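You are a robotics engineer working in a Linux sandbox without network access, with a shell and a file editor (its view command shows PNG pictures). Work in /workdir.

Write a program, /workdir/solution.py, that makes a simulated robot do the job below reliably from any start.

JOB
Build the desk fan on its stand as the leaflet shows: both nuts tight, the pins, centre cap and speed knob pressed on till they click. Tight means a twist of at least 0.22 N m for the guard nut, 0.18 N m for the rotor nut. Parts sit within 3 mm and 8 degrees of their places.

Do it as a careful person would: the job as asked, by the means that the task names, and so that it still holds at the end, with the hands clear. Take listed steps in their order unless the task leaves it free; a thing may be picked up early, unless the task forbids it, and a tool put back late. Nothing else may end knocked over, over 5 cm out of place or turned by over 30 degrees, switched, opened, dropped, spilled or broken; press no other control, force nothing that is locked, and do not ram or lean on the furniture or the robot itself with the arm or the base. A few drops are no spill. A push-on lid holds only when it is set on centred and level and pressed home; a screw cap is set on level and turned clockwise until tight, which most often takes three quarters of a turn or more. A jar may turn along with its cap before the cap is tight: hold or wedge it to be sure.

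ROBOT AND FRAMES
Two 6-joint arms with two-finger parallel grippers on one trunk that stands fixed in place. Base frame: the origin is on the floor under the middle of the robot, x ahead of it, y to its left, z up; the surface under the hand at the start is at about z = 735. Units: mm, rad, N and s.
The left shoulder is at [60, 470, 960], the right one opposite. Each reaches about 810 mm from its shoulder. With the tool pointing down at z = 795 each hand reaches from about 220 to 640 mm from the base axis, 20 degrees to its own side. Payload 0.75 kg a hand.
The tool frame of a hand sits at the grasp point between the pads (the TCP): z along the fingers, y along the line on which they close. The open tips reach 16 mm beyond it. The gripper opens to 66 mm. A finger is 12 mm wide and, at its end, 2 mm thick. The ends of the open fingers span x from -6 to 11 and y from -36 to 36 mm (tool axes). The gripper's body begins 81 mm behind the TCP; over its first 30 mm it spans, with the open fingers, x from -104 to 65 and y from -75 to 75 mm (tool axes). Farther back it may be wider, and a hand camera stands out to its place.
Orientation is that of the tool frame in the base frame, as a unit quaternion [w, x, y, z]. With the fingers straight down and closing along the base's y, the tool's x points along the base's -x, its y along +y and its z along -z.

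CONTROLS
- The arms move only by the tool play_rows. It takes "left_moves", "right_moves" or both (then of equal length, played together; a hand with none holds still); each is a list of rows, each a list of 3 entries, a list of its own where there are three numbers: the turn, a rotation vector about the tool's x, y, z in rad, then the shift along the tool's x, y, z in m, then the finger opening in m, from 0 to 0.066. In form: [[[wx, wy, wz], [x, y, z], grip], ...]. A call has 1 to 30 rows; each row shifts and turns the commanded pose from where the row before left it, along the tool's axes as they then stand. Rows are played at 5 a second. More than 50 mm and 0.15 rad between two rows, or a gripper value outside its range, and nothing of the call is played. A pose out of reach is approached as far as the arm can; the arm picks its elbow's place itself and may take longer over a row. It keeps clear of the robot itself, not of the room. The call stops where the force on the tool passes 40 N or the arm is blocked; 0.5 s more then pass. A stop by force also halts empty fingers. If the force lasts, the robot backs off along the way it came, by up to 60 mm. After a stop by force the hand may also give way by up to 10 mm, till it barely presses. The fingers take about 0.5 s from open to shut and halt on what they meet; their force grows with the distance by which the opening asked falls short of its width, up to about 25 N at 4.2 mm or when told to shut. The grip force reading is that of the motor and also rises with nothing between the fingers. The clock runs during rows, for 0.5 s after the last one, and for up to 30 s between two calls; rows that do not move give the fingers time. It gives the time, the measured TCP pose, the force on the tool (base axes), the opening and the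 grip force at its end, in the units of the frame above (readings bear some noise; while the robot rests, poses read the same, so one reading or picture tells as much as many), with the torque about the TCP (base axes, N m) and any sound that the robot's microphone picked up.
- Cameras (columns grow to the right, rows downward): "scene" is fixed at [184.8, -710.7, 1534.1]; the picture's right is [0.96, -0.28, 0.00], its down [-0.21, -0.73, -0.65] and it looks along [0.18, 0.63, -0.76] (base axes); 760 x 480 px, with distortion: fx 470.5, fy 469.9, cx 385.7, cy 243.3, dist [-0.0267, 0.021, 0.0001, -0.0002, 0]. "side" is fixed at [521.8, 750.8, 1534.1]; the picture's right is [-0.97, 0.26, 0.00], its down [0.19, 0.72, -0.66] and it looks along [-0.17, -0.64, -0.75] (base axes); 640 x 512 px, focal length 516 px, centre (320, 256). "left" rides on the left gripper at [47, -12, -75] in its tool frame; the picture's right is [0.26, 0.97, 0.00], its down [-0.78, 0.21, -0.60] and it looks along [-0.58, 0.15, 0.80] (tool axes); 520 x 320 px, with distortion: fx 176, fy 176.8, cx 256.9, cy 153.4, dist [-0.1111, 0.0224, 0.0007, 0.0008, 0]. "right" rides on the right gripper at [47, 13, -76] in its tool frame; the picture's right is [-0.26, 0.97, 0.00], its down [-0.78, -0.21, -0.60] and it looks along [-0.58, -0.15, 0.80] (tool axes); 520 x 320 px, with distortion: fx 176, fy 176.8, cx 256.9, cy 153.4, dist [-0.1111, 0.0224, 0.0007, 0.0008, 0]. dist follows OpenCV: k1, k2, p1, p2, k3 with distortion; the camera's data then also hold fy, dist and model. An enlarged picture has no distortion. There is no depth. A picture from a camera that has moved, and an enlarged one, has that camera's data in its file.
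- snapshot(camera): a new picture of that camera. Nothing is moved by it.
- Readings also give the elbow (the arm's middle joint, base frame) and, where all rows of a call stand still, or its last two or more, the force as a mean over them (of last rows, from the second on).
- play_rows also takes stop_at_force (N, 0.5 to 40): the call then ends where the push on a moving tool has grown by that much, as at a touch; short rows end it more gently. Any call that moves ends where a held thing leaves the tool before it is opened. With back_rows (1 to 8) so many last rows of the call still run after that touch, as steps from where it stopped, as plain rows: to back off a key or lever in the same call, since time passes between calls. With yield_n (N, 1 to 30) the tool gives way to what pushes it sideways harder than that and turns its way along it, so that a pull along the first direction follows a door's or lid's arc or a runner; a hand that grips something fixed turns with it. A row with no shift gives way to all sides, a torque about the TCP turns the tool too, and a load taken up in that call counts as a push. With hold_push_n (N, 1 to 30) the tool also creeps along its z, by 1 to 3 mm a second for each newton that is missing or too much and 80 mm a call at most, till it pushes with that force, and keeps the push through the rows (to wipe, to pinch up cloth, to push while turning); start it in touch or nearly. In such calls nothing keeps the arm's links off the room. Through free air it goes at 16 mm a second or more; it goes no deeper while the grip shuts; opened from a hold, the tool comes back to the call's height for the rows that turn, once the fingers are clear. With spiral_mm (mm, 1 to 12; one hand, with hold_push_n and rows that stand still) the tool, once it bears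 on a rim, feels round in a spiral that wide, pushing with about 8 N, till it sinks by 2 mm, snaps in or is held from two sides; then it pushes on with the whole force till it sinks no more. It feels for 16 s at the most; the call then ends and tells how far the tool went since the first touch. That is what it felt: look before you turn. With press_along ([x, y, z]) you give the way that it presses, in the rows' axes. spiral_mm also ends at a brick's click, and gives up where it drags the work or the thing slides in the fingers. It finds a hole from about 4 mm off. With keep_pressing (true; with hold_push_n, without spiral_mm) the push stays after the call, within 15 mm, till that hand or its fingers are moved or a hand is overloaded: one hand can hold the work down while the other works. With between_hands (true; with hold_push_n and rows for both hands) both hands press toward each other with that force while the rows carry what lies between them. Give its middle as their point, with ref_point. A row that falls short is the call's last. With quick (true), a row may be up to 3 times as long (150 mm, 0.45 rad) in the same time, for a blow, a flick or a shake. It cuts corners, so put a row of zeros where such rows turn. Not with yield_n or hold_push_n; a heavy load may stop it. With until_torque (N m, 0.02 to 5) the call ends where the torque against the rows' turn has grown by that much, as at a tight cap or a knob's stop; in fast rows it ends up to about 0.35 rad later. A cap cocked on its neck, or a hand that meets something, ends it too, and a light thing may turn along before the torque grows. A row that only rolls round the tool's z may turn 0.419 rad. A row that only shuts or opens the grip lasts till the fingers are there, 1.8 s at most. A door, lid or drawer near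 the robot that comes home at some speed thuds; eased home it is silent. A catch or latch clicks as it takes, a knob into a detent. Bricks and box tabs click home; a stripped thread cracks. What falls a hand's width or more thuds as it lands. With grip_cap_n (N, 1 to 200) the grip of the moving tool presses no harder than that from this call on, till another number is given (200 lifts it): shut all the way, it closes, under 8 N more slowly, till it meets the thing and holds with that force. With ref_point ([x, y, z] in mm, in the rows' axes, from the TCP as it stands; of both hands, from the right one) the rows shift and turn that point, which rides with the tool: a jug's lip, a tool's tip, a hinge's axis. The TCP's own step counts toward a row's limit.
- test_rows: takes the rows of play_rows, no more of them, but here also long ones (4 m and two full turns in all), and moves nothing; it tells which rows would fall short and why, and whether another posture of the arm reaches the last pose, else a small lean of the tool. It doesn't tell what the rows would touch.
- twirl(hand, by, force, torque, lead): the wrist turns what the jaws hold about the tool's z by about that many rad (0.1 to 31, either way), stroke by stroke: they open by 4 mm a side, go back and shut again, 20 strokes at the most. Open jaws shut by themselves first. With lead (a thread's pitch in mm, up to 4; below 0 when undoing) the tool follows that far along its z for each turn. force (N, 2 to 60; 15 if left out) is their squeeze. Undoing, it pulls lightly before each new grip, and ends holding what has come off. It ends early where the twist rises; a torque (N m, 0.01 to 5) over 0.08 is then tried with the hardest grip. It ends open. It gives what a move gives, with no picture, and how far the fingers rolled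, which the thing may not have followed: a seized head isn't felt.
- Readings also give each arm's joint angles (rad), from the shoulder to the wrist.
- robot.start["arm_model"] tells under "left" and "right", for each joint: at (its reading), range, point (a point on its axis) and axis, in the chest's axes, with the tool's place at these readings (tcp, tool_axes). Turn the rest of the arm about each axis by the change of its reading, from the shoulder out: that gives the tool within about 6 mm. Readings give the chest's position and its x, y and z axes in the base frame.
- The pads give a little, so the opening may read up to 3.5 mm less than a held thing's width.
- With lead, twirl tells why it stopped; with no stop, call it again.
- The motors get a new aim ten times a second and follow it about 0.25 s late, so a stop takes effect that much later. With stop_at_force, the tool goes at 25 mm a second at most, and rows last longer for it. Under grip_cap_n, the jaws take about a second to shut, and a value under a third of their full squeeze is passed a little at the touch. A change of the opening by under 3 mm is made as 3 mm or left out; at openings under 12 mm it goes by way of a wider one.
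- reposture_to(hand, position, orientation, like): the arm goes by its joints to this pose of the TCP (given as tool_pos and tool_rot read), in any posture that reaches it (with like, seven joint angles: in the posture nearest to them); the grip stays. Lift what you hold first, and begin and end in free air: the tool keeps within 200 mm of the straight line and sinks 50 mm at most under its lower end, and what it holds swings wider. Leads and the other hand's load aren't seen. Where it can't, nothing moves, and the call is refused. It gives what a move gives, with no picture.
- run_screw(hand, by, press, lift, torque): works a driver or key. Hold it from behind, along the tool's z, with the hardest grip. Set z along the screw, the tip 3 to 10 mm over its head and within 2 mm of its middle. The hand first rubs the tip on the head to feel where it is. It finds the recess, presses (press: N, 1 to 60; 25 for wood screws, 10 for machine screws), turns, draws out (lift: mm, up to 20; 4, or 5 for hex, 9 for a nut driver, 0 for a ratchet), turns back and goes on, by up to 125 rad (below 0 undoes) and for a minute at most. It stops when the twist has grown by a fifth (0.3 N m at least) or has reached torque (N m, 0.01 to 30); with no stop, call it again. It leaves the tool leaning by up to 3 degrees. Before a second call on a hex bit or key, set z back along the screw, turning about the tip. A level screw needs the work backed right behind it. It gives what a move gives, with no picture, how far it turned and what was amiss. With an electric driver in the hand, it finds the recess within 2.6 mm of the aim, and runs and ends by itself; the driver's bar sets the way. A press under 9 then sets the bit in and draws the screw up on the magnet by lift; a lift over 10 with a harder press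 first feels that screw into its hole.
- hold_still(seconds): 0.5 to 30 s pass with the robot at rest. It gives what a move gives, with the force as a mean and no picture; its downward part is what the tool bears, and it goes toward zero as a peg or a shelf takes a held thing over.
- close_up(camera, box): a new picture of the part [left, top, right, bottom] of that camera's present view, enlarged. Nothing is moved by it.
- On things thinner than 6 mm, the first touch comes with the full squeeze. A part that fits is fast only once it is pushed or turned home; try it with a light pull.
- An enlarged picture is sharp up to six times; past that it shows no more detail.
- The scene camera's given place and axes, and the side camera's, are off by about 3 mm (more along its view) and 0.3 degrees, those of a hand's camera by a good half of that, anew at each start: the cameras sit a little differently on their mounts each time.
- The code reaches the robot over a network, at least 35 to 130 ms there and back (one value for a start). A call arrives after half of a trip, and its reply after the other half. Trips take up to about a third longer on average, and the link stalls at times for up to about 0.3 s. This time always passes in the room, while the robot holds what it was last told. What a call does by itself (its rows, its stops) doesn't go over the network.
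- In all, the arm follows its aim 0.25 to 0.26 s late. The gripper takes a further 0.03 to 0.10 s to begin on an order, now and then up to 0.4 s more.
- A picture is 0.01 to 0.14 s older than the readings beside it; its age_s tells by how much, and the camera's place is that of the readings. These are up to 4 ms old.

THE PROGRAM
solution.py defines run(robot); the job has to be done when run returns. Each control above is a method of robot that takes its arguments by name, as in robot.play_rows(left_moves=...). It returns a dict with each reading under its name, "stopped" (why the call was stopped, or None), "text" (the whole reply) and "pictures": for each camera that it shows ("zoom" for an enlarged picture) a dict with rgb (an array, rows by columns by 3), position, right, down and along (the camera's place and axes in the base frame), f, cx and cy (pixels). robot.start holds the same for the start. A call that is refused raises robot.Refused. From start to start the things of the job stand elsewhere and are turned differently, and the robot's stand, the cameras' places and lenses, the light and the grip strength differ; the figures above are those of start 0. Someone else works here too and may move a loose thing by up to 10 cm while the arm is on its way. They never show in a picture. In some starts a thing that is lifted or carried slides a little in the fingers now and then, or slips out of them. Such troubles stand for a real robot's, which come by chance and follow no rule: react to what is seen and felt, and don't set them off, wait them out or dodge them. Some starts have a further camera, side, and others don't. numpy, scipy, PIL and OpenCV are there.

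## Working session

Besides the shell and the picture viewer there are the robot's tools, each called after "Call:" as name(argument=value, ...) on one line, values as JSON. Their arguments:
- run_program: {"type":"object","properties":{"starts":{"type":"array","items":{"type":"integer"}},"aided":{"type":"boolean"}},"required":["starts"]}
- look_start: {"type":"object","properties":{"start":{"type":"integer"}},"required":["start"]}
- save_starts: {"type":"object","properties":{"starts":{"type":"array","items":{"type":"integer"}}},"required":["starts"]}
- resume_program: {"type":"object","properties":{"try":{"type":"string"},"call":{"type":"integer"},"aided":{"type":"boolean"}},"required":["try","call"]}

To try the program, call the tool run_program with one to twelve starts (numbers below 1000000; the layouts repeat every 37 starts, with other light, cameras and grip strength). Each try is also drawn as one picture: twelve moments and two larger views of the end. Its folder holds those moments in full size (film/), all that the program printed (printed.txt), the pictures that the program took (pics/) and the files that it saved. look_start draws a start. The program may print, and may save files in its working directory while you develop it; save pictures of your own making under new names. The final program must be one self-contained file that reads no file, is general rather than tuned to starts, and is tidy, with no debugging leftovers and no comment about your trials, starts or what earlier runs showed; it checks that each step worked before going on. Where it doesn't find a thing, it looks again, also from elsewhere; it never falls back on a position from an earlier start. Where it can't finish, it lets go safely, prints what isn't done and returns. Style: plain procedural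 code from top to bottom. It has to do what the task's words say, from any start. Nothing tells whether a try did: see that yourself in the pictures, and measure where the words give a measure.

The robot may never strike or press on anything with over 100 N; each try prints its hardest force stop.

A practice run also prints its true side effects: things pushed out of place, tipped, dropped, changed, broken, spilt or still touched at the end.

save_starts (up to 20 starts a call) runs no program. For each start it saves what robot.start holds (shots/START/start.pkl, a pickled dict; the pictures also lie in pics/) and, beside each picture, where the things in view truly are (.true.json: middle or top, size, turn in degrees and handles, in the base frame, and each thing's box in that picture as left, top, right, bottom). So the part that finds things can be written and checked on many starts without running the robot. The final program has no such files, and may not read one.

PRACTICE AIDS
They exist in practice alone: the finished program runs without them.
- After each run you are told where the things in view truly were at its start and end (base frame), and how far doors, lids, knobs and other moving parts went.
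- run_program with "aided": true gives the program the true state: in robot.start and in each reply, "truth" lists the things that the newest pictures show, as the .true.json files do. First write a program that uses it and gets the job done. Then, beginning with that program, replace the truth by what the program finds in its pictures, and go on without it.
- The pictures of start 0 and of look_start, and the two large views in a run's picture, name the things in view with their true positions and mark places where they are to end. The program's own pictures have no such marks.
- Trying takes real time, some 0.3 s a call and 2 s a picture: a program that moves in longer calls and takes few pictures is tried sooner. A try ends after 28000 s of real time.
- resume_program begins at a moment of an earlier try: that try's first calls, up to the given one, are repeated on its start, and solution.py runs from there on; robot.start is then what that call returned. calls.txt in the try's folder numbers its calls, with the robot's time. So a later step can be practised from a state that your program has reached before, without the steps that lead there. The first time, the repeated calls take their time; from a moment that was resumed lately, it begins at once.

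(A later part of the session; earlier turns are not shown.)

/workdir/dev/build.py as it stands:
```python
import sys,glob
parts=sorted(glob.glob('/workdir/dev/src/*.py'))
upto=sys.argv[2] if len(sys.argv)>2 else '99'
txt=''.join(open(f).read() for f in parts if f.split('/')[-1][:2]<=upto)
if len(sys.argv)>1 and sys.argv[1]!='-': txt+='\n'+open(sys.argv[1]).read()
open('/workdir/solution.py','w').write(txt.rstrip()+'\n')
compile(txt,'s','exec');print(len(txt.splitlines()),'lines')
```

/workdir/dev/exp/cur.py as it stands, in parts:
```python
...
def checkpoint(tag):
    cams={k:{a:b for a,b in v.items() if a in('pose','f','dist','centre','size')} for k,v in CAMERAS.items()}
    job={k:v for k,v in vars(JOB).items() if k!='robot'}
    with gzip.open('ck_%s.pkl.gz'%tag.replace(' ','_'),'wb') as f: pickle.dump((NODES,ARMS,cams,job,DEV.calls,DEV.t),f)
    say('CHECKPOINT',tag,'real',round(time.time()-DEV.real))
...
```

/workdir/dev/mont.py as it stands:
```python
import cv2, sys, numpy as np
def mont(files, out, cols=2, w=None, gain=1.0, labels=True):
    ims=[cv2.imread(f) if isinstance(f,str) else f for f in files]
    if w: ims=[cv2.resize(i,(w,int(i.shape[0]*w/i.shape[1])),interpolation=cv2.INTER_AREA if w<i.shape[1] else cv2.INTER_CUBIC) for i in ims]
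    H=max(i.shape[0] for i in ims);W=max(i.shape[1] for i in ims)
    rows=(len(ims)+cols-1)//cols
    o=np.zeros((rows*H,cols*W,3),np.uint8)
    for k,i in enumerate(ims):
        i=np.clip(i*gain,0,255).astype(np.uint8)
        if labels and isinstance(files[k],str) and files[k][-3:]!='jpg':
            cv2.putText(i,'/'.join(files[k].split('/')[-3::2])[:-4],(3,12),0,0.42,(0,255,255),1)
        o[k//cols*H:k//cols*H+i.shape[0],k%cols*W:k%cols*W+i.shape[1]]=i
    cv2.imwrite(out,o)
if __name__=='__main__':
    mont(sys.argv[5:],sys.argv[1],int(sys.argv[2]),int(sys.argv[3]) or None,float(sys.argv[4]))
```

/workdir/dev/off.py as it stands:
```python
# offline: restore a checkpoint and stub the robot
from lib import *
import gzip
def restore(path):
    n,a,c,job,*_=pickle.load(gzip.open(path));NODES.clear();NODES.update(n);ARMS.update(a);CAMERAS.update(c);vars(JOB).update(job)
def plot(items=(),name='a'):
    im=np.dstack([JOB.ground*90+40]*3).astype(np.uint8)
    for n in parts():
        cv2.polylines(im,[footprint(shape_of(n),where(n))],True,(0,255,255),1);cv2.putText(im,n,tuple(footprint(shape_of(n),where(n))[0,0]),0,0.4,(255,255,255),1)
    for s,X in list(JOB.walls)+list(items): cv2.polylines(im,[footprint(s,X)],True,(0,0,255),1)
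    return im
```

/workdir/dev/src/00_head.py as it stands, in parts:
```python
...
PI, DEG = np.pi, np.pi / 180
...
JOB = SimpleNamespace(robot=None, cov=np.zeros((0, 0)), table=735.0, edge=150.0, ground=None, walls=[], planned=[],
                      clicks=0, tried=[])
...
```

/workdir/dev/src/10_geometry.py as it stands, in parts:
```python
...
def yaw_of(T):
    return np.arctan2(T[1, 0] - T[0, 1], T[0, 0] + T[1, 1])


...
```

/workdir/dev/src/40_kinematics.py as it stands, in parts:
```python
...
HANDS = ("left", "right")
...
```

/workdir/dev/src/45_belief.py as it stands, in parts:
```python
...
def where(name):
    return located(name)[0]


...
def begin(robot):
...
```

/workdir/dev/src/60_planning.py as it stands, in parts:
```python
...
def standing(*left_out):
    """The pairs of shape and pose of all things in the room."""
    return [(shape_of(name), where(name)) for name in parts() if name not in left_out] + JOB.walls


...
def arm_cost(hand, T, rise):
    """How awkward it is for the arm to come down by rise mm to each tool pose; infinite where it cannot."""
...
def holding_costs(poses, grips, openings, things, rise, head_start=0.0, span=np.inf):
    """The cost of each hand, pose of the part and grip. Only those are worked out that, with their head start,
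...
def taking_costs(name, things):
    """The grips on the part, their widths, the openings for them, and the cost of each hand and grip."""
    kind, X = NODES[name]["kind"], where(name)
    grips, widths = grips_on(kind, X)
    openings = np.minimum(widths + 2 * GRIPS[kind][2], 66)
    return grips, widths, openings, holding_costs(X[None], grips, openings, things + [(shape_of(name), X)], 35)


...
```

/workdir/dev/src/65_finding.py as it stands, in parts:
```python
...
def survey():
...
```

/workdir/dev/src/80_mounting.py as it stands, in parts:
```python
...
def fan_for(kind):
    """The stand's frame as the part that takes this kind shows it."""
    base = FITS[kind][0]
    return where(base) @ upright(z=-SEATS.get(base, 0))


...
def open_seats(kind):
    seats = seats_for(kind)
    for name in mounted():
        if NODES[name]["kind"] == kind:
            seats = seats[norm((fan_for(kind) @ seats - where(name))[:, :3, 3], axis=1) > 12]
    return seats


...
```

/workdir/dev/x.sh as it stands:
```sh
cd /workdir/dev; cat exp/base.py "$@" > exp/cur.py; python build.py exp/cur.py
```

```bash
cd /workdir; N=30 W=200 dev/T 026; cat dev/lib.py dev/feas.py; for s in 1 2 3 4 5 6; do grep CHECKPOINT runs/026_start$s/log.txt | awk '{printf "%s%s(%s,%s,%s) ", $4,($5=="real"?"":$5),$1,$2,$NF}'; echo; done
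```

```text
## 026_start1  776.5 c934 end; real 1290 Stopped because no way to bring the blade 4 to its place. Not done: blade 4, cover, rotor 
 [stand ] 40.5 c66 SITE [601.13 4.73] -94 -> [428. 80.] -90 cost [19.54 inf 19.14] [3.55]
 [stand ] 40.5 c66 ASIDE spacer left cost 1.85 [450. 261. 735.]
 [stand ] 69.3 c83 ASIDE hub left cost 1.81 [425. 336. 735.]
 [stand ] 86.5 c97 ASIDE blade 1 left cost 2.54 [621. 439. 735.]
 [blade 4] 694.2 c821 TROUBLE no way to bring the blade 4 to its place
 [blade 4] 709.5 c842 TROUBLE no way to bring the blade 4 to its place
 [blade 4] 723.0 c863 TROUBLE no way to bring the blade 4 to its place
 [blade 4] 736.3 c884 TROUBLE no way to bring the blade 4 to its place
 [blade 4] 749.9 c905 TROUBLE no way to bring the blade 4 to its place
 [blade 4] 763.3 c926 TROUBLE no way to bring the blade 4 to its place
## 026_start2 1381.0 c1639 end; real 2682 The fan is built.
 [stand ] 40.5 c66 SITE [657.72 95.19] -88 -> [431. 160.] 165 cost [19.5 inf 19.5] [3.43]
 [stand ] 40.5 c66 ASIDE cover left cost 1.89 [550. 486. 735.]
 [stand ] 70.9 c85 ASIDE blade 3 left cost 2.23 [371. 391. 735.]
 [front guard] 1013.0 c1219 SEARCH right 0.5704691764933459 582.434952076565 [ 0.82 -0.32 -0.54 -0.01 -0. 1.31]
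 [front guard] 1022.7 c1230 SEARCH right 0.5841093798641548 602.6088842750362 [-2.09 -0.95 1. 0. 0. 3.06]
 [pin 1] 1075.4 c1296 SEARCH right 0.7000183470285486 617.9652375639265 [-0.3 0.6 0.4 0. 0. -0.01]
 [pin 2] 1152.3 c1371 SEARCH left 0.6763145411687086 635.910098473656 [-0.85 1.36 0.01 0. 0. 0. ]
## 026_start3 1483.3 c1647 end; real 2859 The fan is built.
 [stand ] 40.1 c66 SITE [585.39 11.92] -102 -> [398. 60.] -75 cost [18.1 inf 17.62] [2.15]
 [stand ] 40.1 c66 ASIDE guard nut left cost 1.86 [500. 411. 735.]
 [stand ] 72.9 c86 ASIDE blade 3 left cost 2.43 [402. 268. 735.]
 [front guard] 1070.7 c1220 SEARCH right 0.5041732604009805 726.4033528152501 [-0.88 -0.17 -0.17 0. 0. 1.47]
 [front guard] 1082.0 c1231 SEARCH right 0.5461628220353691 722.4765711240136 [-0.63 -0.41 0.16 0. 0.01 1.57]
 [pin 3] 1274.3 c1411 TROUBLE the pin 3 is not where it was
## 026_start4 1689.6 c1643 end; real 3507 Stopped because no room to put the cap down. Not done: cap.
 [stand ] 42.7 c65 SITE [465.64 24.2 ] 95 -> [320. 0.] 90 cost [16.66 inf 16.66] [0.39]
 [stand ] 42.7 c65 ASIDE spacer left cost 1.77 [475. 161. 735.]
 [stand ] 79.6 c85 ASIDE blade 4 left cost 2.03 [447. 239. 735.]
 [stand ] 99.9 c99 ASIDE pin 2 right cost 4.81 [ 526. -390. 741.]
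 [pin 3] 1292.9 c1362 TROUBLE out of the right arm's reach
 [cap ] 1603.0 c1617 SEARCH left 0.6825926076437835 608.3926994257074 [-2.67 4.13 0.34 -0. -0. -1.58]
 [cap ] 1646.5 c1629 < play_rows stopped in row 2 (left hand): the force on the tool passed its limit at 48 N (the readings are from after the stop)
 [cap ] 1650.1 c1631 < play_rows stopped in row 2 (left hand): the force on the tool passed its limit at 43 N (the readings are from after the stop)
 [cap ] 1650.1 c1631 TROUBLE the cap did not click
 [cap ] 1652.4 c1633 TROUBLE no room to put the cap down
 [cap ] 1660.2 c1635 TROUBLE no room to put the cap down
 [cap ] 1667.7 c1637 TROUBLE no room to put the cap down
 [cap ] 1674.9 c1639 TROUBLE no room to put the cap down
 [cap ] 1682.3 c1641 TROUBLE no room to put the cap down
## 026_start5 1323.6 c1502 end; real 2503 Stopped because no way to bring the pin 3 to its place. Not done: pin 3, pin 4, cap.
 [stand ] 38.1 c66 SITE [497.65 79.26] -89 -> [345. 20.] 180 cost [15.98 inf 15.98] [0.43]
 [stand ] 38.1 c66 ASIDE guard nut left cost 1.92 [375. 311. 735.]
 [stand ] 64.3 c80 ASIDE pin 3 right cost 4.96 [ 600. -341. 741.]
 [stand ] 94.5 c101 ASIDE blade 3 left cost 2.59 [602. 453. 735.]
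 [blade 1] 572.8 c635 SEARCH right 0.864182709532641 645.2010633024255 [-1.75 -4.87 -0.07 -0.01 -0. -0.01]
 [blade 4] 698.0 c810 TROUBLE no clear way for the right arm
 [pin 3] 1190.2 c1419 TROUBLE no way to bring the pin 3 to its place
 [pin 3] 1216.5 c1434 TROUBLE no way to bring the pin 3 to its place
 [pin 3] 1238.8 c1449 TROUBLE no way to bring the pin 3 to its place
 [pin 3] 1260.4 c1464 TROUBLE no way to bring the pin 3 to its place
 [pin 3] 1281.5 c1479 TROUBLE no way to bring the pin 3 to its place
 [pin 3] 1302.7 c1494 TROUBLE no way to bring the pin 3 to its place
## 026_start6 1382.3 c1556 end; real 2843 Stopped because no room to put the pin 3 down. Not done: pin 3, pin 4, cap.
 [stand ] 37.6 c64 SITE [512.84 -17.59] -176 -> [322. 60.] 180 cost [16.88 inf 16.88] [1.16]
 [stand ] 37.6 c64 ASIDE blade 1 left cost 1.90 [427. 253. 735.]
 [stand ] 65.2 c80 ASIDE blade 3 left cost 2.09 [573. 245. 735.]
 [stand ] 83.9 c96 ASIDE hub left cost 2.02 [400. 511. 735.]
 [stand ] 104.7 c112 ASIDE guard nut left cost 2.40 [401. 336. 735.]
 [pin 1] 1058.8 c1284 SEARCH right 0.7492781754900771 635.9796170360275 [ 0.32 -0.76 0.08 -0. 0. 0. ]
 [pin 2] 1093.0 c1315 < play_rows stopped in row 1 (right hand): the force on the tool passed its limit at 40 N (the readings are from after the stop)
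 [pin 2] 1093.0 c1315 TROUBLE the right arm was stopped: stopped in row 1 (right hand): the force on the tool passed its limit at 40 N (the readings are from after the stop)
 [pin 3] 1224.9 c1450 SEARCH left 0.7270147802038897 607.161727689619 [-1.07 0.62 -0.58 0. -0. 1.57]
 [pin 3] 1236.0 c1458 TROUBLE out of the left arm's reach
 [pin 3] 1269.2 c1477 SEARCH scene 0.5640585882694872 665.8620647517207 [-57.73 -5.73 1.24 -0. -0.01 0.88]
 [pin 3] 1269.2 c1478 SEARCH side 0.49979626553592993 662.2583742877122 [-60.3 -6.83 -0.68 0. -0.01 -0.59]
 [pin 3] 1309.2 c1515 SEARCH scene 0.5718805288245232 640.7485420755102 [-57.34 -7.73 0.86 -0.01 -0.01 0.9 ]
 [pin 3] 1309.2 c1516 SEARCH side 0.49670927521611435 661.1621225412442 [-59.64 -7.3 -0.42 0.01 -0.01 -2.17]
 [pin 3] 1309.2 c1517 SEARCH left 0.5519097675116773 418.51629721915873 [-62.3 -12.47 0.43 -0. -0. 0.34]
 [pin 3] 1324.5 c1529 SEARCH scene 0.5603577847517763 662.7242310446138 [-60.99 -5.58 1.36 -0.01 -0.01 2.47]
 [pin 3] 1324.5 c1530 SEARCH side 0.5014982397640475 659.9969870752379 [-60.35 -7.01 -0.52 0. -0.01 -0.59]
 [pin 3] 1324.5 c1531 SEARCH left 0.5589128915958377 451.33685619697985 [-60.91 -13.51 -1.04 -0. -0. 0.91]
 [pin 3] 1341.1 c1541 SEARCH left 0.5873777336367156 408.39286265422663 [-60.23 -5.72 1.18 -0. -0. 2.48]
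 [pin 3] 1348.9 c1546 < play_rows stopped in row 1 (left hand): the force on the tool passed its limit at 40 N (the readings are from after the stop)
 [pin 3] 1348.9 c1546 TROUBLE the left arm was stopped: stopped in row 1 (left hand): the force on the tool passed its limit at 40 N (the readings are from after the stop)
 [pin 3] 1351.0 c1548 TROUBLE no room to put the pin 3 down
 [pin 3] 1359.3 c1550 TROUBLE no room to put the pin 3 down
 [pin 3] 1367.1 c1552 TROUBLE no room to put the pin 3 down
 [pin 3] 1374.7 c1554 TROUBLE no room to put the pin 3 down
import glob as _g, sys as _s
_s.path.insert(0,'/workdir/dev')
for _f in sorted(_g.glob('/workdir/dev/src/*.py')): exec(compile(open(_f).read(),_f,'exec'))
import pickle, json, time
from mont import mont
np.set_printoptions(precision=2,suppress=True,linewidth=200)
def draw(view, items, screen=None, scale=1, gain=1.2, text=None):
    im=np.clip(view['rgb'][:,:,::-1]*gain,0,255).astype(np.uint8)
    if scale!=1: im=cv2.resize(im,None,fx=scale,fy=scale,interpolation=cv2.INTER_CUBIC)
    im=np.ascontiguousarray(im)
    for k,(shape,X) in enumerate(items):
        m=sample(shape,X,view,screen,4.0,1500)
        if not len(m['w']): continue
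        uv,n,J=imaged(m,X,view);off,cl=nearest_edges(view,uv,n,2.5)
        for p,ok in zip((uv+0.5)*scale-0.5,(cl>0.5)&(abs(off)<1.3)):
            cv2.circle(im,tuple(int(v) for v in np.round(p*16)),10,((0,255,0),(255,255,0),(0,255,255))[k%3] if ok else (0,0,255),-1,cv2.LINE_AA,4)
    if text: cv2.putText(im,text,(3,14),0,0.45,(0,255,255),1)
    return im
def say(*a): print(*a)
def seen(*a): pass
import sys;sys.path.insert(0,'/workdir/dev')
from off import *
exec(open('/workdir/dev/exp/base.py').read().split("KIND=")[1].split("def run(")[0].join(["KIND=",""]))
def load(s):
    NODES.clear();JOB.cov=np.zeros((0,0));JOB.walls=[];JOB.planned=[]
    st=pickle.load(open(f'/workdir/shots/{s}/start.pkl','rb'))
    begin(SimpleNamespace(start=st))
    T={}
    for f in _g.glob(f'/workdir/shots/{s}/pics/*.true.json'):
        for t in json.load(open(f))['things']: T[t['name'],tuple(t['centre'])]=t
    from_truth(list(T.values()))
import glob as _g
if __name__=='__main__':
  for s in range(20):
    load(s);out=[]
    for n in loose_parts():
        c=taking_costs(n,standing(n))[3].min()
        if c>3.5: X=where(n);out.append('%s %s h%d c%.1f'%(n,X[:2,3].round(),np.arctan2(-X[1,2],-X[0,2])/DEG,c))
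    print(s,len(loose_parts()),out)
survey(40.5,c66,98) stand(145.6,c139,218) knob(180.8,c187,281) rearguard(222.3,c238,358) guardnut(453.4,c465,765) spacer(497.8,c531,841) hub(541.1,c596,922) blade1(585.6,c670,998) blade2(626.6,c735,1075) blade3(694.2,c821,1181) 
survey(40.5,c66,89) stand(135.7,c126,198) knob(176.0,c175,267) rearguard(224.8,c239,363) guardnut(410.6,c447,696) spacer(455.5,c514,778) hub(502.6,c587,862) blade1(566.9,c661,998) blade2(635.8,c750,1105) blade3(674.0,c817,1182) blade4(748.1,c915,1303) cover(796.9,c989,1396) rotornut(976.4,c1180,1882) frontguard(1031.2,c1247,2002) pin1(1089.2,c1313,2137) pin2(1172.5,c1398,2302) pin3(1249.0,c1482,2445) pin4(1325.0,c1568,2587) cap(1367.0,c1631,2675) 
survey(40.1,c66,104) stand(120.2,c117,197) knob(156.7,c163,263) rearguard(195.7,c211,339) guardnut(391.3,c417,709) spacer(444.0,c487,791) hub(499.0,c548,887) blade1(571.8,c641,1002) blade2(672.7,c746,1173) blade3(714.6,c815,1251) blade4(793.5,c909,1370) cover(835.1,c975,1452) rotornut(1037.3,c1185,2007) frontguard(1091.4,c1248,2117) pin1(1145.4,c1312,2245) pin2(1231.6,c1393,2398) pin3(1369.5,c1516,2608) pin4(1419.3,c1576,2748) cap(1469.4,c1639,2851) 
survey(42.7,c65,96) stand(159.1,c134,224) knob(212.3,c187,317) rearguard(267.6,c249,417) guardnut(509.4,c476,810) spacer(561.5,c543,898) hub(616.8,c615,991) blade1(661.5,c682,1071) blade2(711.8,c753,1159) blade3(786.0,c828,1307) blade4(843.1,c900,1416) cover(903.5,c979,1525) rotornut(1096.6,c1172,2033) frontguard(1148.3,c1235,2123) pin1(1202.0,c1290,2223) pin2(1259.5,c1351,2332) pin3(1415.0,c1463,2565) pin4(1511.5,c1545,2741) 
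survey(38.1,c66,99) stand(161.8,c136,238) knob(193.4,c181,296) rearguard(234.3,c233,373) guardnut(410.0,c427,691) spacer(457.3,c497,767) hub(504.1,c563,852) blade1(583.4,c655,989) blade2(633.8,c729,1083) blade3(677.7,c798,1160) blade4(754.4,c899,1284) cover(796.1,c963,1366) rotornut(1021.1,c1222,1984) frontguard(1068.8,c1284,2071) pin1(1119.9,c1344,2184) pin2(1190.2,c1419,2333) 
survey(37.6,c64,95) stand(156.4,c146,226) knob(194.7,c198,290) rearguard(242.0,c260,387) guardnut(421.6,c454,717) spacer(468.9,c524,800) hub(511.3,c588,878) blade1(548.5,c654,950) blade2(591.2,c720,1028) blade3(644.5,c794,1130) blade4(727.1,c880,1293) cover(772.5,c950,1382) rotornut(981.5,c1190,2001) frontguard(1027.1,c1250,2101) pin1(1077.2,c1308,2215) pin2(1152.7,c1395,2354) 
```

```bash
cd /workdir; ls runs/026_start4 | grep -v '^v[0-9]' | head -50; ls runs/026_start4/film; RUN=026 dev/S 4 "===== cap" 60
```

```text
calls.txt
ck_blade_1.pkl.gz
ck_blade_2.pkl.gz
ck_blade_3.pkl.gz
ck_blade_4.pkl.gz
ck_cover.pkl.gz
ck_front_guard.pkl.gz
ck_guard_nut.pkl.gz
ck_hub.pkl.gz
ck_knob.pkl.gz
ck_pin_1.pkl.gz
ck_pin_2.pkl.gz
ck_pin_3.pkl.gz
ck_pin_4.pkl.gz
ck_rear_guard.pkl.gz
ck_rotor_nut.pkl.gz
ck_spacer.pkl.gz
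ck_stand.pkl.gz
ck_survey.pkl.gz
film
film.png
log.txt
pics
printed.txt
solution.py
state.pkl
00_0s.png
01_49s.png
02_100s.png
03_153s.png
04_249s.png
05_380s.png
06_581s.png
07_772s.png
08_950s.png
09_1113s.png
10_1381s.png
11_1690s.png
===== cap
PLAN cap left cost 0.50 True [309.   8. 930.] tilt [15. 15.]
grip cap 36.4 [-0.11 -1.27  0.49]
lined up False cap rel [ -1.64   0.63 205.69] [ -0.2  -0.7 136.6]
pushed cap rel [ -2.72  -1.64 202.2 ] [  0.8   1.4 136.5]
bear 7 [-2.1  4.5  9.1] cap rel [ -3.96  -1.7  199.7 ] [  0.7   1.3 136.5]
bear 11 [-3.2  6.3 16. ] cap rel [ -3.92  -1.72 199.  ] [  0.5   1.3 136.5]
bear 15 [-1.9  2.3 19. ] cap rel [ -4.15  -1.67 196.5 ] [  0.4   1.  136.7]
load cap rel [ -1.86  -0.72 199.55] [-12.5 -18.  136.2] [ 1.79  4.51 17.13]
lined up True cap rel [ -0.65   0.52 204.45] [ -0.2  -0.2 136.6]
pushed cap rel [ -1.99   0.18 199.32] [  0.4   0.5 136.5]
bear 7 [-2.   3.5 13.5] cap rel [ -1.81   0.17 199.14] [  0.5   0.6 136.7]
bear 11 [ 1.2 -0.1 19.9] cap rel [ -1.75   0.21 198.95] [  0.8   0.4 137.2]
bear 15 [-0.7  3.9 22.7] cap rel [ -1.61   0.34 199.06] [  1.5  -0.1 138. ]
bear 19 [-1.   2.7 27.6] cap rel [ -1.44   0.34 198.86] [  1.9  -0.6 138.6]
bear 23 [ 0.3  1.4 30.5] cap rel [ -1.36   0.39 198.77] [  2.1  -0.8 138.8]
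bear 27 [-2.5  5.3 31.1] cap rel [ -1.26   0.41 198.77] [  2.2  -0.8 138.9]
bear 30 [-2.2  4.2 34.2] cap rel [ -1.14   0.44 198.67] [  2.2  -1.  139. ]
  < play_rows None ['the left tool went since the first touch: [-0.9, 2.1, 0.4]']
spiral cap rel [  5.64   3.44 198.98] [ -2.9  -7.9 143.5]
bear 7 [ 2.4 -2.3 16.3] cap rel [  5.41   3.47 198.69] [ -2.6  -8.1 143.4]
bear 11 [ 0.5 -2.9 19.3] cap rel [  5.43   3.5  198.59] [ -2.7  -8.3 143.4]
bear 15 [ 1.2 -2.  25.5] cap rel [  5.42   3.44 198.49] [ -2.5  -8.4 143.5] SEARCH left 0.6825926076437835 608.3926994257074 [-2.67  4.13  0.34 -0.   -0.   -1.58]
load cap rel [ -0.98   0.89 198.69] [  -4.     7.1 -125.6] [0.73 3.65 6.56]
down cap rel [ -0.84   0.56 199.57] [  1.2  -0.7 137.9]
bear 7 [-0.4 -4.1 19. ] cap rel [ -0.8    1.18 199.35] [  1.3  -1.9 137.8]
bear 11 [-2.  -0.5 22.2] cap rel [ -0.89   1.14 199.22] [  0.5  -3.8 137.7]
bear 15 [-0.1 -4.1 31.3] cap rel [ -1.03   0.87 198.99] [ -1.1  -5.9 137.3]
bear 19 [-1.  -3.9 35.2] cap rel [ -0.82   0.88 198.88] [ -2.9  -8.4 136.4]
  < play_rows stopped in row 2 (left hand): the force on the tool passed its limit at 48 N (the readings are from after the stop); the commanded pose is now 
bear 23 [-0.2  0.2  0.7] cap rel [ -0.9    0.2  199.98] [ -4.4  -9.8 135.9]
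bear 27 [-1.3 -4.6 37.5] cap rel [ -0.25   0.76 198.83] [ -6.8 -12.9 135. ]
  < play_rows stopped in row 2 (left hand): the force on the tool passed its limit at 43 N (the readings are from after the stop); the commanded pose is now 
bear 30 [-1.5  0.5  0.4] cap rel [ -0.09   0.19 200.34] [ -7.3 -13.2 135. ]
TROUBLE the cap did not click
TROUBLE no room to put the cap
down
TROUBLE no room to put the cap
down
TROUBLE no room to put the cap
down
TROUBLE no room to put the cap
down
TROUBLE no room to put the cap
down end; real 3507
```

```bash
cd /workdir; sed -n '/===== cap/,$p' runs/026_start4/log.txt | grep "see" | cut -c1-150; for s in 2 3; do RUN=026 dev/S $s "===== cap" 60; done
```

```text
1525.0 c1548   see 876 left cap m0.89 n118 s1  [1.5 1.6 0.1] [-0.1 -0.1  3.9]
1526.7 c1550   see 877 left cap m0.94 n120 s1  [-0.3 -0.5 -0.2] [-0.1  0.  -0.1]
1532.4 c1555   see 878 left cap m0.98 n141 s0  [-0.2  0.3  0.3] [-0.2 -0.   1.1]
1538.0 c1557   see 879 left cap m0.97 n149 s0  [-0.1  0.1  0.1] [0.1 0.1 0.6]
1538.0 c1558   see 880 scene stand m0.84 n322 s2  [ 0.3  1.7 -1.4] [ 0.2 -0.1 -0. ]
1538.0 c1559   see 881 side stand m0.83 n333 s2  [0.1 0.  0.2] [-0.2  0.  -0.1]
1538.0 c1560   see 882 left stand m0.71 n83 s0  [-0.2  0.   0. ] [0.1 0.1 0.1]
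1538.0 c1561   see 883 scene front guard m0.81 n616 s5  [-0.3 -0.5  0.6] [-0.1 -0.   0.1]
1538.0 c1562   see 884 scene cap m0.96 n77 s1  [-0.2 -1.1 -0.2] [-0.1 -0.2 -0.2]
1538.0 c1563   see 885 side front guard m0.79 n617 s6  [-0.   0.6  0.2] [ 0.1 -0.1  0.1]
1538.0 c1564   see 886 side cap m0.97 n60 s2  [2.9 3.4 2.7] [-0.   0.1 -0.7]
1538.0 c1565   see 887 left front guard m0.83 n571 s7  [-0.3  0.7  0.2] [-0.1  0.1  0.1]
1538.0 c1566   see 888 left cap m0.97 n208 s0  [-0.   0.   0.2] [ 0.2  0.1 -1.3]
1543.0 c1568   see 889 left cap m0.96 n149 s0  [-0.   0.   0.1] [0.1 0.1 0.2]
1543.0 c1569   see 890 scene stand m0.84 n321 s1  [ 0.3  1.4 -1.2] [ 0.2 -0.1 -0. ]
1543.0 c1570   see 891 side stand m0.84 n333 s2  [0.2 0.  0.2] [-0.2  0.  -0.1]
1543.0 c1571   see 892 left stand m0.77 n81 s3  [-0.3 -0.7  0.2] [-0.3  0.1 -0.2]
1543.0 c1572   see 893 scene front guard m0.82 n616 s4  [-0.3 -0.5  0.6] [-0.1 -0.   0.1]
1543.0 c1573   see 894 scene cap m0.96 n74 s1  [-0.2 -1.   0.1] [-0.3 -0.2 -2.1]
1543.0 c1574   see 895 side front guard m0.79 n617 s5  [0.1 0.6 0.3] [ 0.1 -0.1  0.1]
1543.0 c1575   see 896 side cap m0.96 n62 s7  [2.9 4.7 2. ] [-0.4  0.1 -0.9]
1543.0 c1576   see 897 left front guard m0.81 n562 s3  [ 0.1 -0.1  0.3] [-0.1  0.   0.2]
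1543.0 c1577   see 898 left cap m0.95 n208 s0  [-0.  -0.   0.2] [0.2 0.1 1. ]
1548.1 c1579   see 899 left cap m0.95 n149 s0  [-0.1  0.   0.1] [ 0.2  0.1 -0.1]
1548.1 c1580   see 900 left stand m0.73 n79 s0  [ 0.  -0.2 -0.3] [-0.   0.1  0. ]
1548.1 c1581   see 901 left front guard m0.81 n552 s1  [0.  0.4 0.1] [-0.1  0.1 -0. ]
1560.3 c1592   see 902 left cap m0.91 n143 s12  [-1.3  2.   4.1] [15.5  9.5  5.7]
1560.3 c1593   see 903 left stand m0.75 n62 s0  [-0.3 -0.4 -0.4] [-0.   0.   0.1]
1560.3 c1594   see 904 left front guard m0.77 n561 s6  [-0.1 -0.2  1.3] [-0.   0.  -0.1]
1566.7 c1597   see 905 left cap m0.97 n155 s4  [-0.5  0.6  1.4] [-0.5  1.5  2. ]
1566.7 c1598   see 906 left stand m0.86 n32 s0  [-0.1 -0.5 -0.2] [-0.1  0.   0. ]
1566.7 c1599   see 907 left front guard m0.77 n556 s2  [0.6 0.1 0.6] [-0.1  0.2 -0. ]
1603.0 c1615   see 908 left cap m0.93 n155 s1  [-0.4  0.3  0.4] [-0.2  0.1  1.7]
1603.0 c1616   see 909 left stand m0.65 n35 s0 BAD [-2.8  4.8 -0. ] [-0.   0.  -0.4]
1603.0 c1618   see 910 left stand m0.40 n30 s2 BAD [-5.2  0.5  0. ] [-0.   0.1 -0.7]
1603.0 c1619   see 911 left front guard m0.77 n540 s1  [0.  0.7 0.5] [-0.1  0.1  0.1]
===== cap
PLAN cap left cost 0.77 True [420. 154. 930.] tilt [15. 15.]
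grip cap 36.2 [-1.14  3.05 -1.18]
lined up True cap rel [ -1.54  -1.14 203.16] [ -0.7  -0.3 164.5]
pushed cap rel [ -1.56   0.11 196.7 ] [  0.   -0.1 164.2]
load cap rel [ -1.61  -0.28 196.75] [  0.3  -0.3 164.5] [0.61 1.48 0.23]
down cap rel [ -2.13  -0.09 196.67] [  0.5  -0.4 164.5]
bear 7 [ 1.5 -2.4 13.2] cap rel [ -1.93  -0.24 196.56] [  0.3  -0.5 164.7]
bear 11 [ 1.8 -1.3 16.2] cap rel [ -1.83  -0.16 196.47] [  0.3  -0.7 165.1]
  < play_rows None ['heard: snap']
bear 15 [-2.5  2.7 16.7] cap rel [ -1.92  -0.63 195.87] [ -0.   -0.8 165.1]
DONE cap rel [ -0.94  -0.51 195.56] [ -0.3  -0.3 165.7] [0.24 0.29 0.19] [True, True, True] end; real 2682
===== cap
PLAN cap left cost 0.24 True [408.  62. 930.] tilt [0. 0.]
grip cap 36.3 [-0.35 -0.41 -1.14]
lined up False cap rel [  1.91   0.2  203.26] [-0.1  0.5 45.8]
pushed cap rel [  1.31   0.29 199.69] [ 0.1 -0.4 45.8]
bear 7 [ 1.2 -0.2  9.9] cap rel [  1.2   -0.31 196.6 ] [-0.   0.2 45.8]
load cap rel [  0.78  -0.24 196.81] [-0.1  0.3 45.7] [0.45 1.53 0.32]
down cap rel [  1.54   0.47 197.52] [ 0.  -0.1 46.1]
bear 7 [-0.2 -0.3 12.5] cap rel [  0.75  -0.33 197.06] [-0.2  0.5 46.1]
  < play_rows None ['heard: snap']
bear 11 [-3.8  5.  12.8] cap rel [  0.66   0.1  195.66] [-0.1  0.5 46.1]
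DONE cap rel [  0.8   -0.32 195.75] [ 0.1 -0.  45.8] [0.39 0.46 0.06] [True, True, True] end; real 2859
```

```bash
cd /workdir; RUN=026 dev/V 4 3 520 899 901 902 904 905 907 908 911 909
```

```text
(no output)
```

View /workdir/view/a.png

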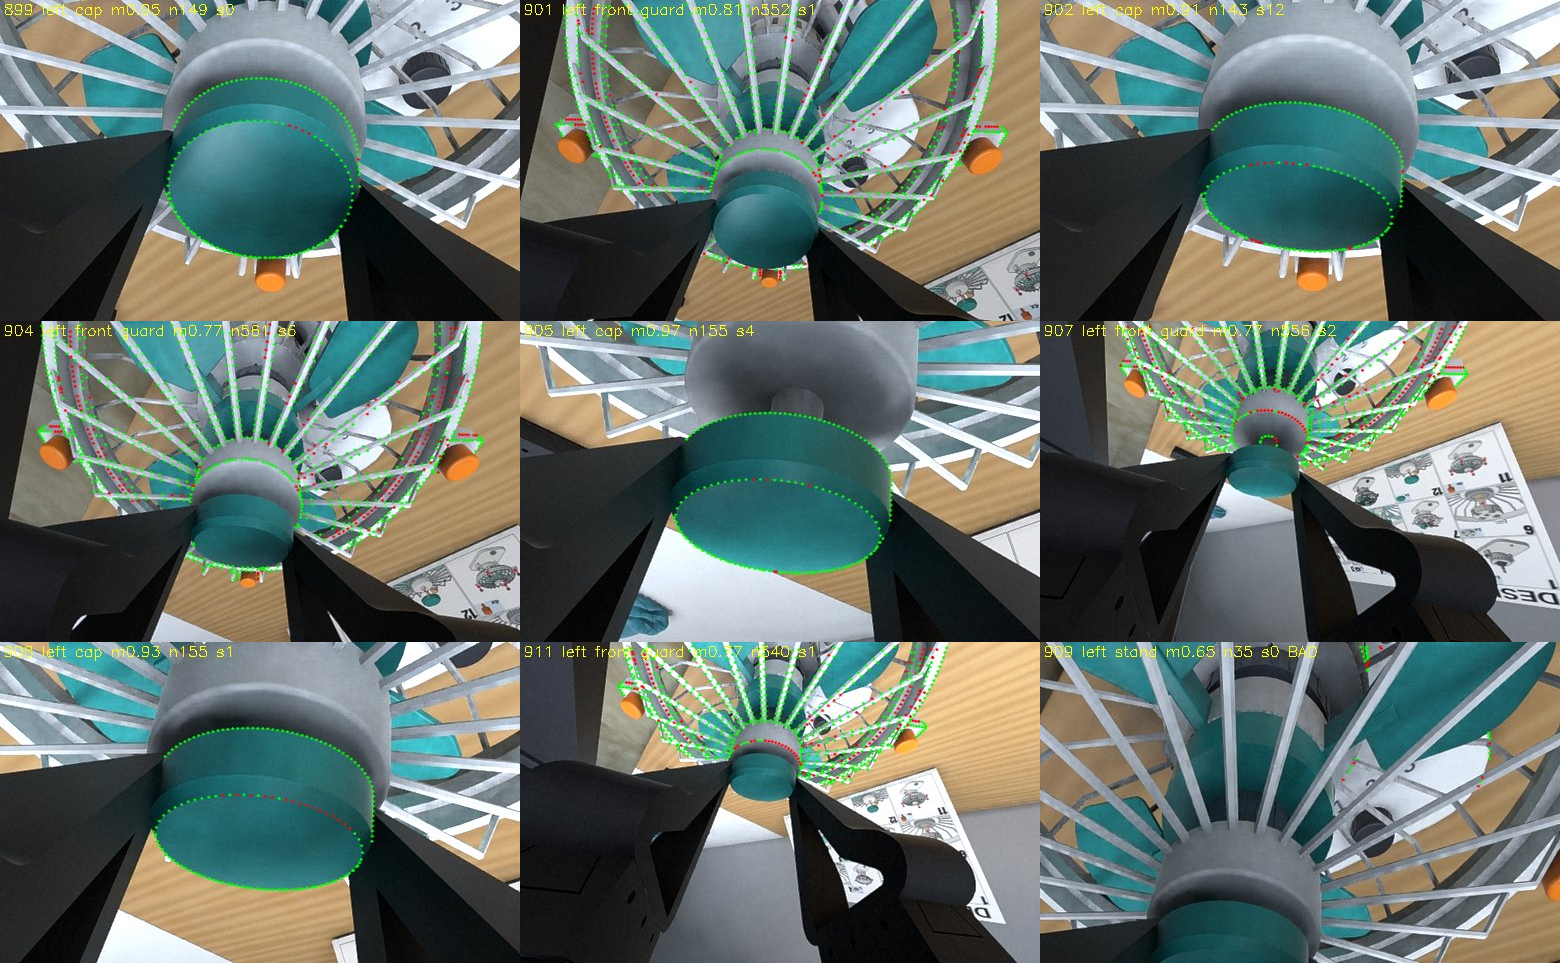

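```bash
cd /workdir/dev; export OMP_NUM_THREADS=1; cat > /tmp/p1.py <<'E'
import sys;sys.path.insert(0,'/workdir/dev')
from off import *
restore('/workdir/runs/026_start1/ck_blade_3.pkl.gz')
name='blade 4';kind='blade'
goals=fan_for(kind)@open_seats(kind)
print(where('stand')[:3,3],yaw_of(where('stand'))/DEG,[ (g[:3,3],yaw_of(g)/DEG) for g in goals], where(name)[:3,3],yaw_of(where(name))/DEG)
others=standing(name)
grips,widths,openings,taking=taking_costs(name,others)
print(taking.reshape(2,4,5))
print(np.array([arm_cost(h,goals[:,None]@grips,29) for h in HANDS]).reshape(2,4,5))
print(holding_costs(goals,grips,widths+8,others,29).reshape(2,4,5))
ims=[plot(JOB.planned)]
restore('/workdir/runs/026_start5/ck_pin_2.pkl.gz')
name='pin 3';kind='pin'
goals=fan_for(kind)@open_seats(kind)
others=standing(name)
grips,widths,openings,taking=taking_costs(name,others)
print(taking.min(-1),goals[::24,:3,3])
a=np.array([arm_cost(h,goals[:,None]@grips,29) for h in HANDS]);print(a.reshape(2,2,24,-1).min((2,3)))
a=holding_costs(goals,grips,widths+8,others,29);print(a.reshape(2,2,24,-1).min((2,3)))
ims.append(plot(JOB.planned))
cv2.imwrite('/workdir/view/a.png',np.vstack(ims))
E
python /tmp/p1.py
```

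```text
[442.99  78.3  735.16] -96.28495352205309 [(array([459.82,  76.53, 860.1 ]), np.float64(-6.314891422548089))] [ 442.44 -162.55  735.  ] -119.09529697077424
[[[ inf  inf  inf  inf  inf]
  [ inf  inf  inf  inf  inf]
  [ inf  inf  inf  inf  inf]
  [ inf  inf  inf  inf  inf]]

 [[2.28 2.99 4.    inf  inf]
  [0.12 0.29 0.66 1.09 1.57]
  [0.04 0.2  1.5  2.04 2.81]
  [0.2  0.35 0.71 4.4   inf]]]
[[[0.69 0.21 0.58 1.01 1.51]
  [0.62  inf  inf  inf  inf]
  [0.99  inf  inf  inf  inf]
  [0.69 0.25 0.62 1.04 1.53]]

 [[ inf  inf  inf  inf  inf]
  [ inf  inf  inf 1.44 1.45]
  [ inf  inf  inf  inf  inf]
  [ inf  inf  inf  inf  inf]]]
[[[2.31  inf  inf  inf  inf]
  [ inf  inf  inf  inf  inf]
  [3.14  inf  inf  inf  inf]
  [ inf  inf  inf  inf  inf]]

 [[ inf  inf  inf  inf  inf]
  [ inf  inf  inf  inf  inf]
  [ inf  inf  inf  inf  inf]
  [ inf  inf  inf  inf  inf]]]
[[ inf]
 [0.08]] [[395.23  88.37 880.34]
 [253.85  84.64 880.17]]
[[1.38 1.33]
 [1.45 1.41]]
[[1.38 1.4 ]
 [ inf  inf]]
```

View /workdir/view/a.png

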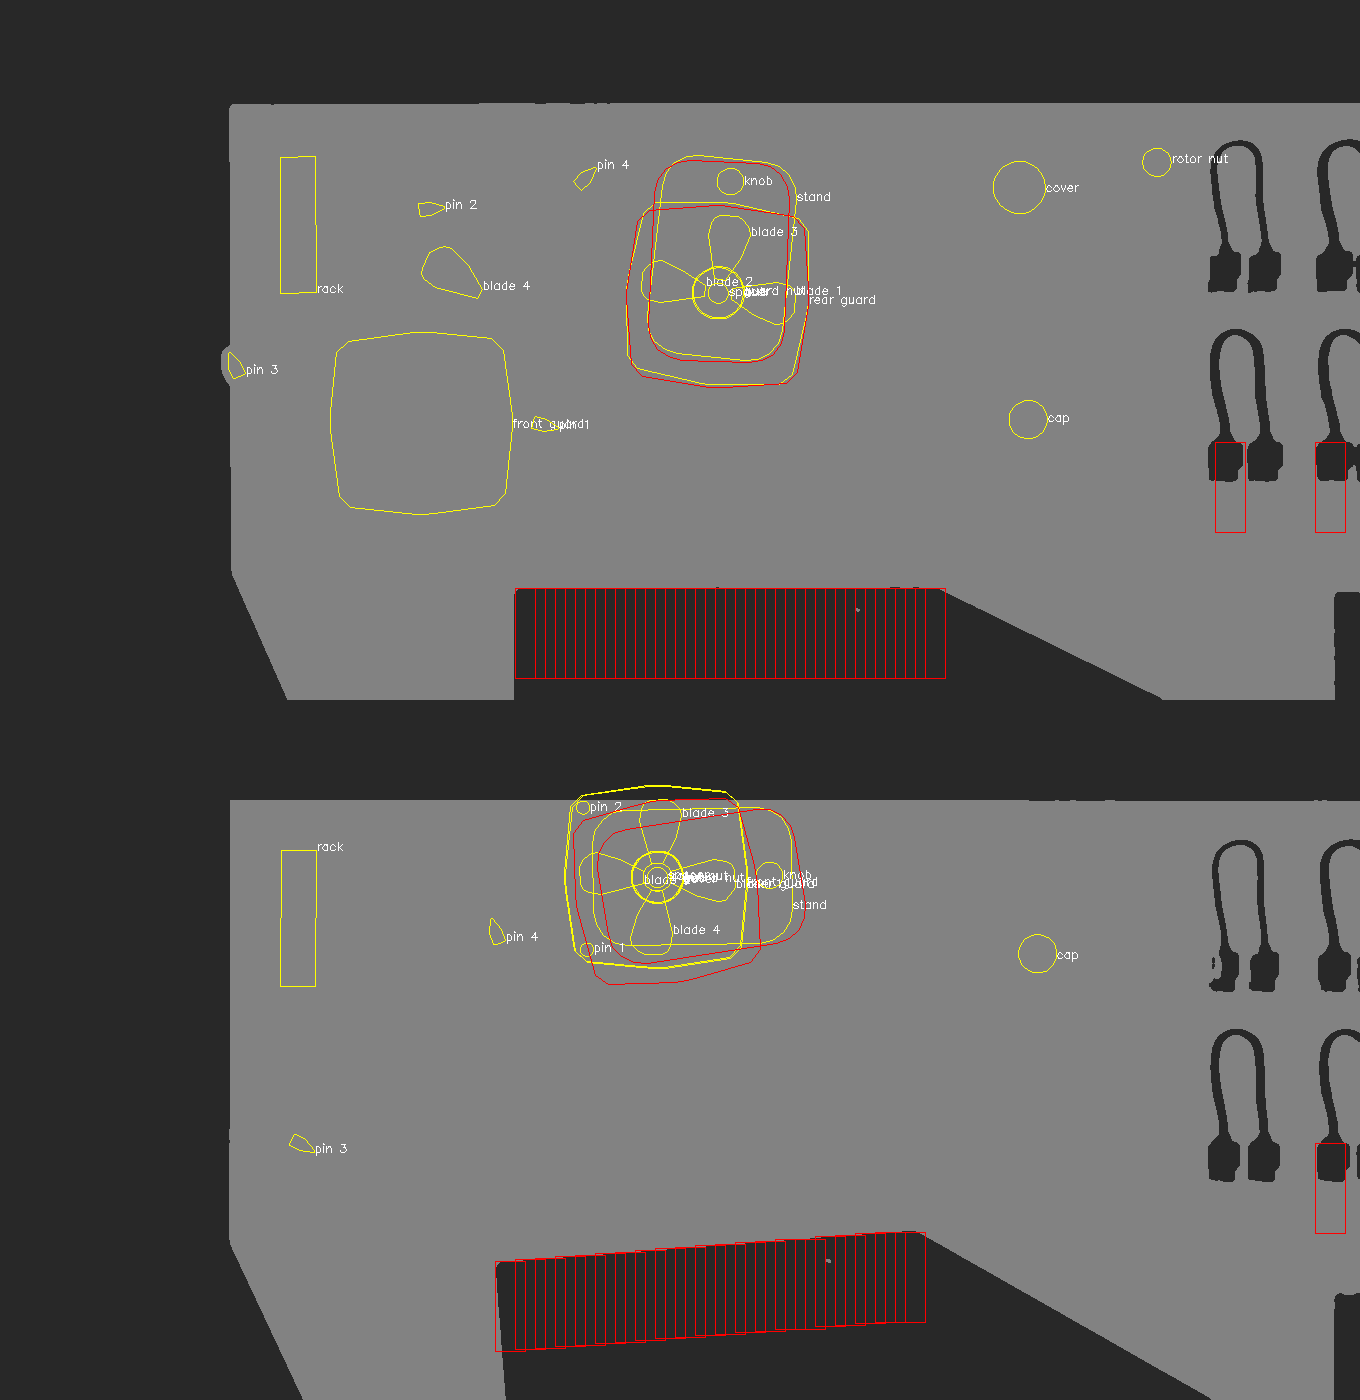

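```bash
cd /workdir; RUN=026 dev/S 6 "===== pin 1" 60; sed -n '/===== pin 2/,/TROUBLE/p' runs/026_start6/log.txt | cut -c1-150 | tail -22; grep -n "" runs/026_start6/calls.txt | sed -n '1310,1320p' | cut -c1-300
```

```text
===== pin 1
PLAN pin 1 right cost 4.19 True [390.  -9. 881.] tilt [28. 62.]
grip pin 1 11.2 [-1.35 -0.03  0.15] SEARCH right 0.7492781754900771 635.9796170360275 [ 0.32 -0.76  0.08 -0.    0.    0.  ]
lined up True pin 1 rel [-71.89  68.97 161.05] [  0.2  -0.1 -58.9]
pushed pin 1 rel [-72.81  68.39 155.05] [  0.1  -0.  -58.6]
load pin 1 rel [-72.23  67.69 155.43] [  0.5   0.4 -58.8] [1.53 9.83 0.51]
down pin 1 rel [-73.16  67.29 151.31] [ -0.1  -0.5 -58.9]
bear 7 [-2.4  1.7 12.9] pin 1 rel [-72.64  68.66 148.4 ] [  0.    0.6 -58.1]
  < play_rows None ['heard: snap']
bear 11 [ 0.1  2.1 18.2] pin 1 rel [-72.75  72.02 143.71] [  0.6   2.5 -57. ]
DONE pin 1 rel [-72.08  68.9  144.78] [  0.7   1.8 -56.6] [ 0.36 -0.83  1.82] [True, False, False]
===== pin 2
PLAN pin 2 right cost 2.79 True [249.  -8. 881.] tilt [36. 54.]
  < play_rows stopped in row 1 (right hand): the force on the tool passed its limit at 40 N (the readings are from after the stop); the commanded pose is now
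TROUBLE the right arm was stopped: stopped in row 1 (right hand): the force on the tool passed its limit at 40 N (the readings are from after the stop); the 
GONE [] MISSING []
PLAN pin 2 right cost 4.30 True [249.  -8. 881.] tilt [36. 54.]
grip pin 2 11.2 [-1.51  1.92  1.37]
lined up False pin 2 rel [ 69.5   73.99 160.13] [   0.1    0.3 -149.2]
pushed pin 2 rel [ 69.44  72.3  154.53] [   0.     0.5 -148.8]
load pin 2 rel [ 69.22  72.74 154.85] [  -1.2    0.3 -148.8] [0.53 9.18 0.98]
down pin 2 rel [ 68.61  71.06 150.14] [  -1.2    0.2 -148.4]
  < play_rows None ['heard: snap']
bear 7 [ 0.6  1.4 10.4] pin 2 rel [ 68.67  72.16 146.91] [   0.2   -0.1 -148.9]
DONE pin 2 rel [ 68.65  72.77 146.54] [  -0.4    0.5 -149.1] [0.85 0.87 0.48] [True, False, True]
===== pin 3
PLAN pin 3 right cost 7.51 False [ 300. -165.  741.] tilt [nan  1.]
grip pin 3 11.2 [-1.01 -0.36  0.96]
PLAN pin 3 left cost 6.28 True [394. 130. 880.] tilt [28. 62.]
grip pin 3 11.2 [ 2.56  1.93 -0.47] SEARCH left 0.7270147802038897 607.161727689619 [-1.07  0.62 -0.58  0.   -0.    1.57]
lined up False pin 3 rel [-72.36 -71.23 161.85] [-5.7  2.5 26.4]
TROUBLE out of the left arm's reach SEARCH scene 0.5640585882694872 665.8620647517207 [-57.73  -5.73   1.24  -0.    -0.01   0.88] SEARCH side 0.49979626553592993 662.2583742877122 [-60.3   -
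GONE ['pin 3'] MISSING []
PLAN pin 3 left cost 3.56 True [253. 135. 880.] tilt [36. 54.]
grip pin 3 11.2 [2.03 4.34 0.68] SEARCH scene 0.5718805288245232 640.7485420755102 [-57.34  -7.73   0.86  -0.01  -0.01   0.9 ] SEARCH side 0.49670927521611435 661.1621225412442 [-59.64  -7.3
  < play_rows stopped in row 1 (left hand): the force on the tool passed its limit at 40 N (the readings are from after the stop); the commanded pose is now 
TROUBLE the left arm was stopped: stopped in row 1 (left hand): the force on the tool passed its limit at 40 N (the readings are from after the stop); the co
TROUBLE no room to put the pin 3
down
TROUBLE no room to put the pin 3
down
TROUBLE no room to put the pin 3
down
TROUBLE no room to put the pin 3
down end; real 2843
1077.2 c1308 ===== pin 2
1077.2 c1308 PLAN pin 2 right cost 2.79 True [249.  -8. 881.] tilt [36. 54.]
1088.2 c1310   see 762 right pin 2 m0.90 n77 s1  [ 0.   1.8 -0.3] [-2.9 -3.  -0.9]
1089.7 c1312   see 763 right pin 2 m0.88 n79 s1  [-0.2 -0.2 -0.7] [2.6 2.4 0.2]
1093.0 c1315   < play_rows stopped in row 1 (right hand): the force on the tool passed its limit at 40 N (the readings are from after the stop); the c
1093.0 c1315 TROUBLE the right arm was stopped: stopped in row 1 (right hand): the force on the tool passed its limit at 40 N (the readings are from a
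1310:1310 1088.2 s close_up
1311:1311 1089.7 s play_rows
1312:1312 1089.7 s close_up
1313:1313 1091.0 s play_rows
1314:1314 1091.7 s play_rows
1315:1315 1093.0 s play_rows
1316:1316 1094.0 s play_rows
1317:1317 1096.2 s play_rows
1318:1318 1097.5 s play_rows
1319:1319 1098.5 s play_rows
1320:1320 1099.8 s play_rows
```

```bash
cd /workdir; cat > dev/exp/sv.py <<'E'
def main(robot):
    begin(robot)
    m=survey()
    checkpoint('survey')
    print(m)
E
dev/x.sh exp/sv.py
```

```text
2106 lines
```

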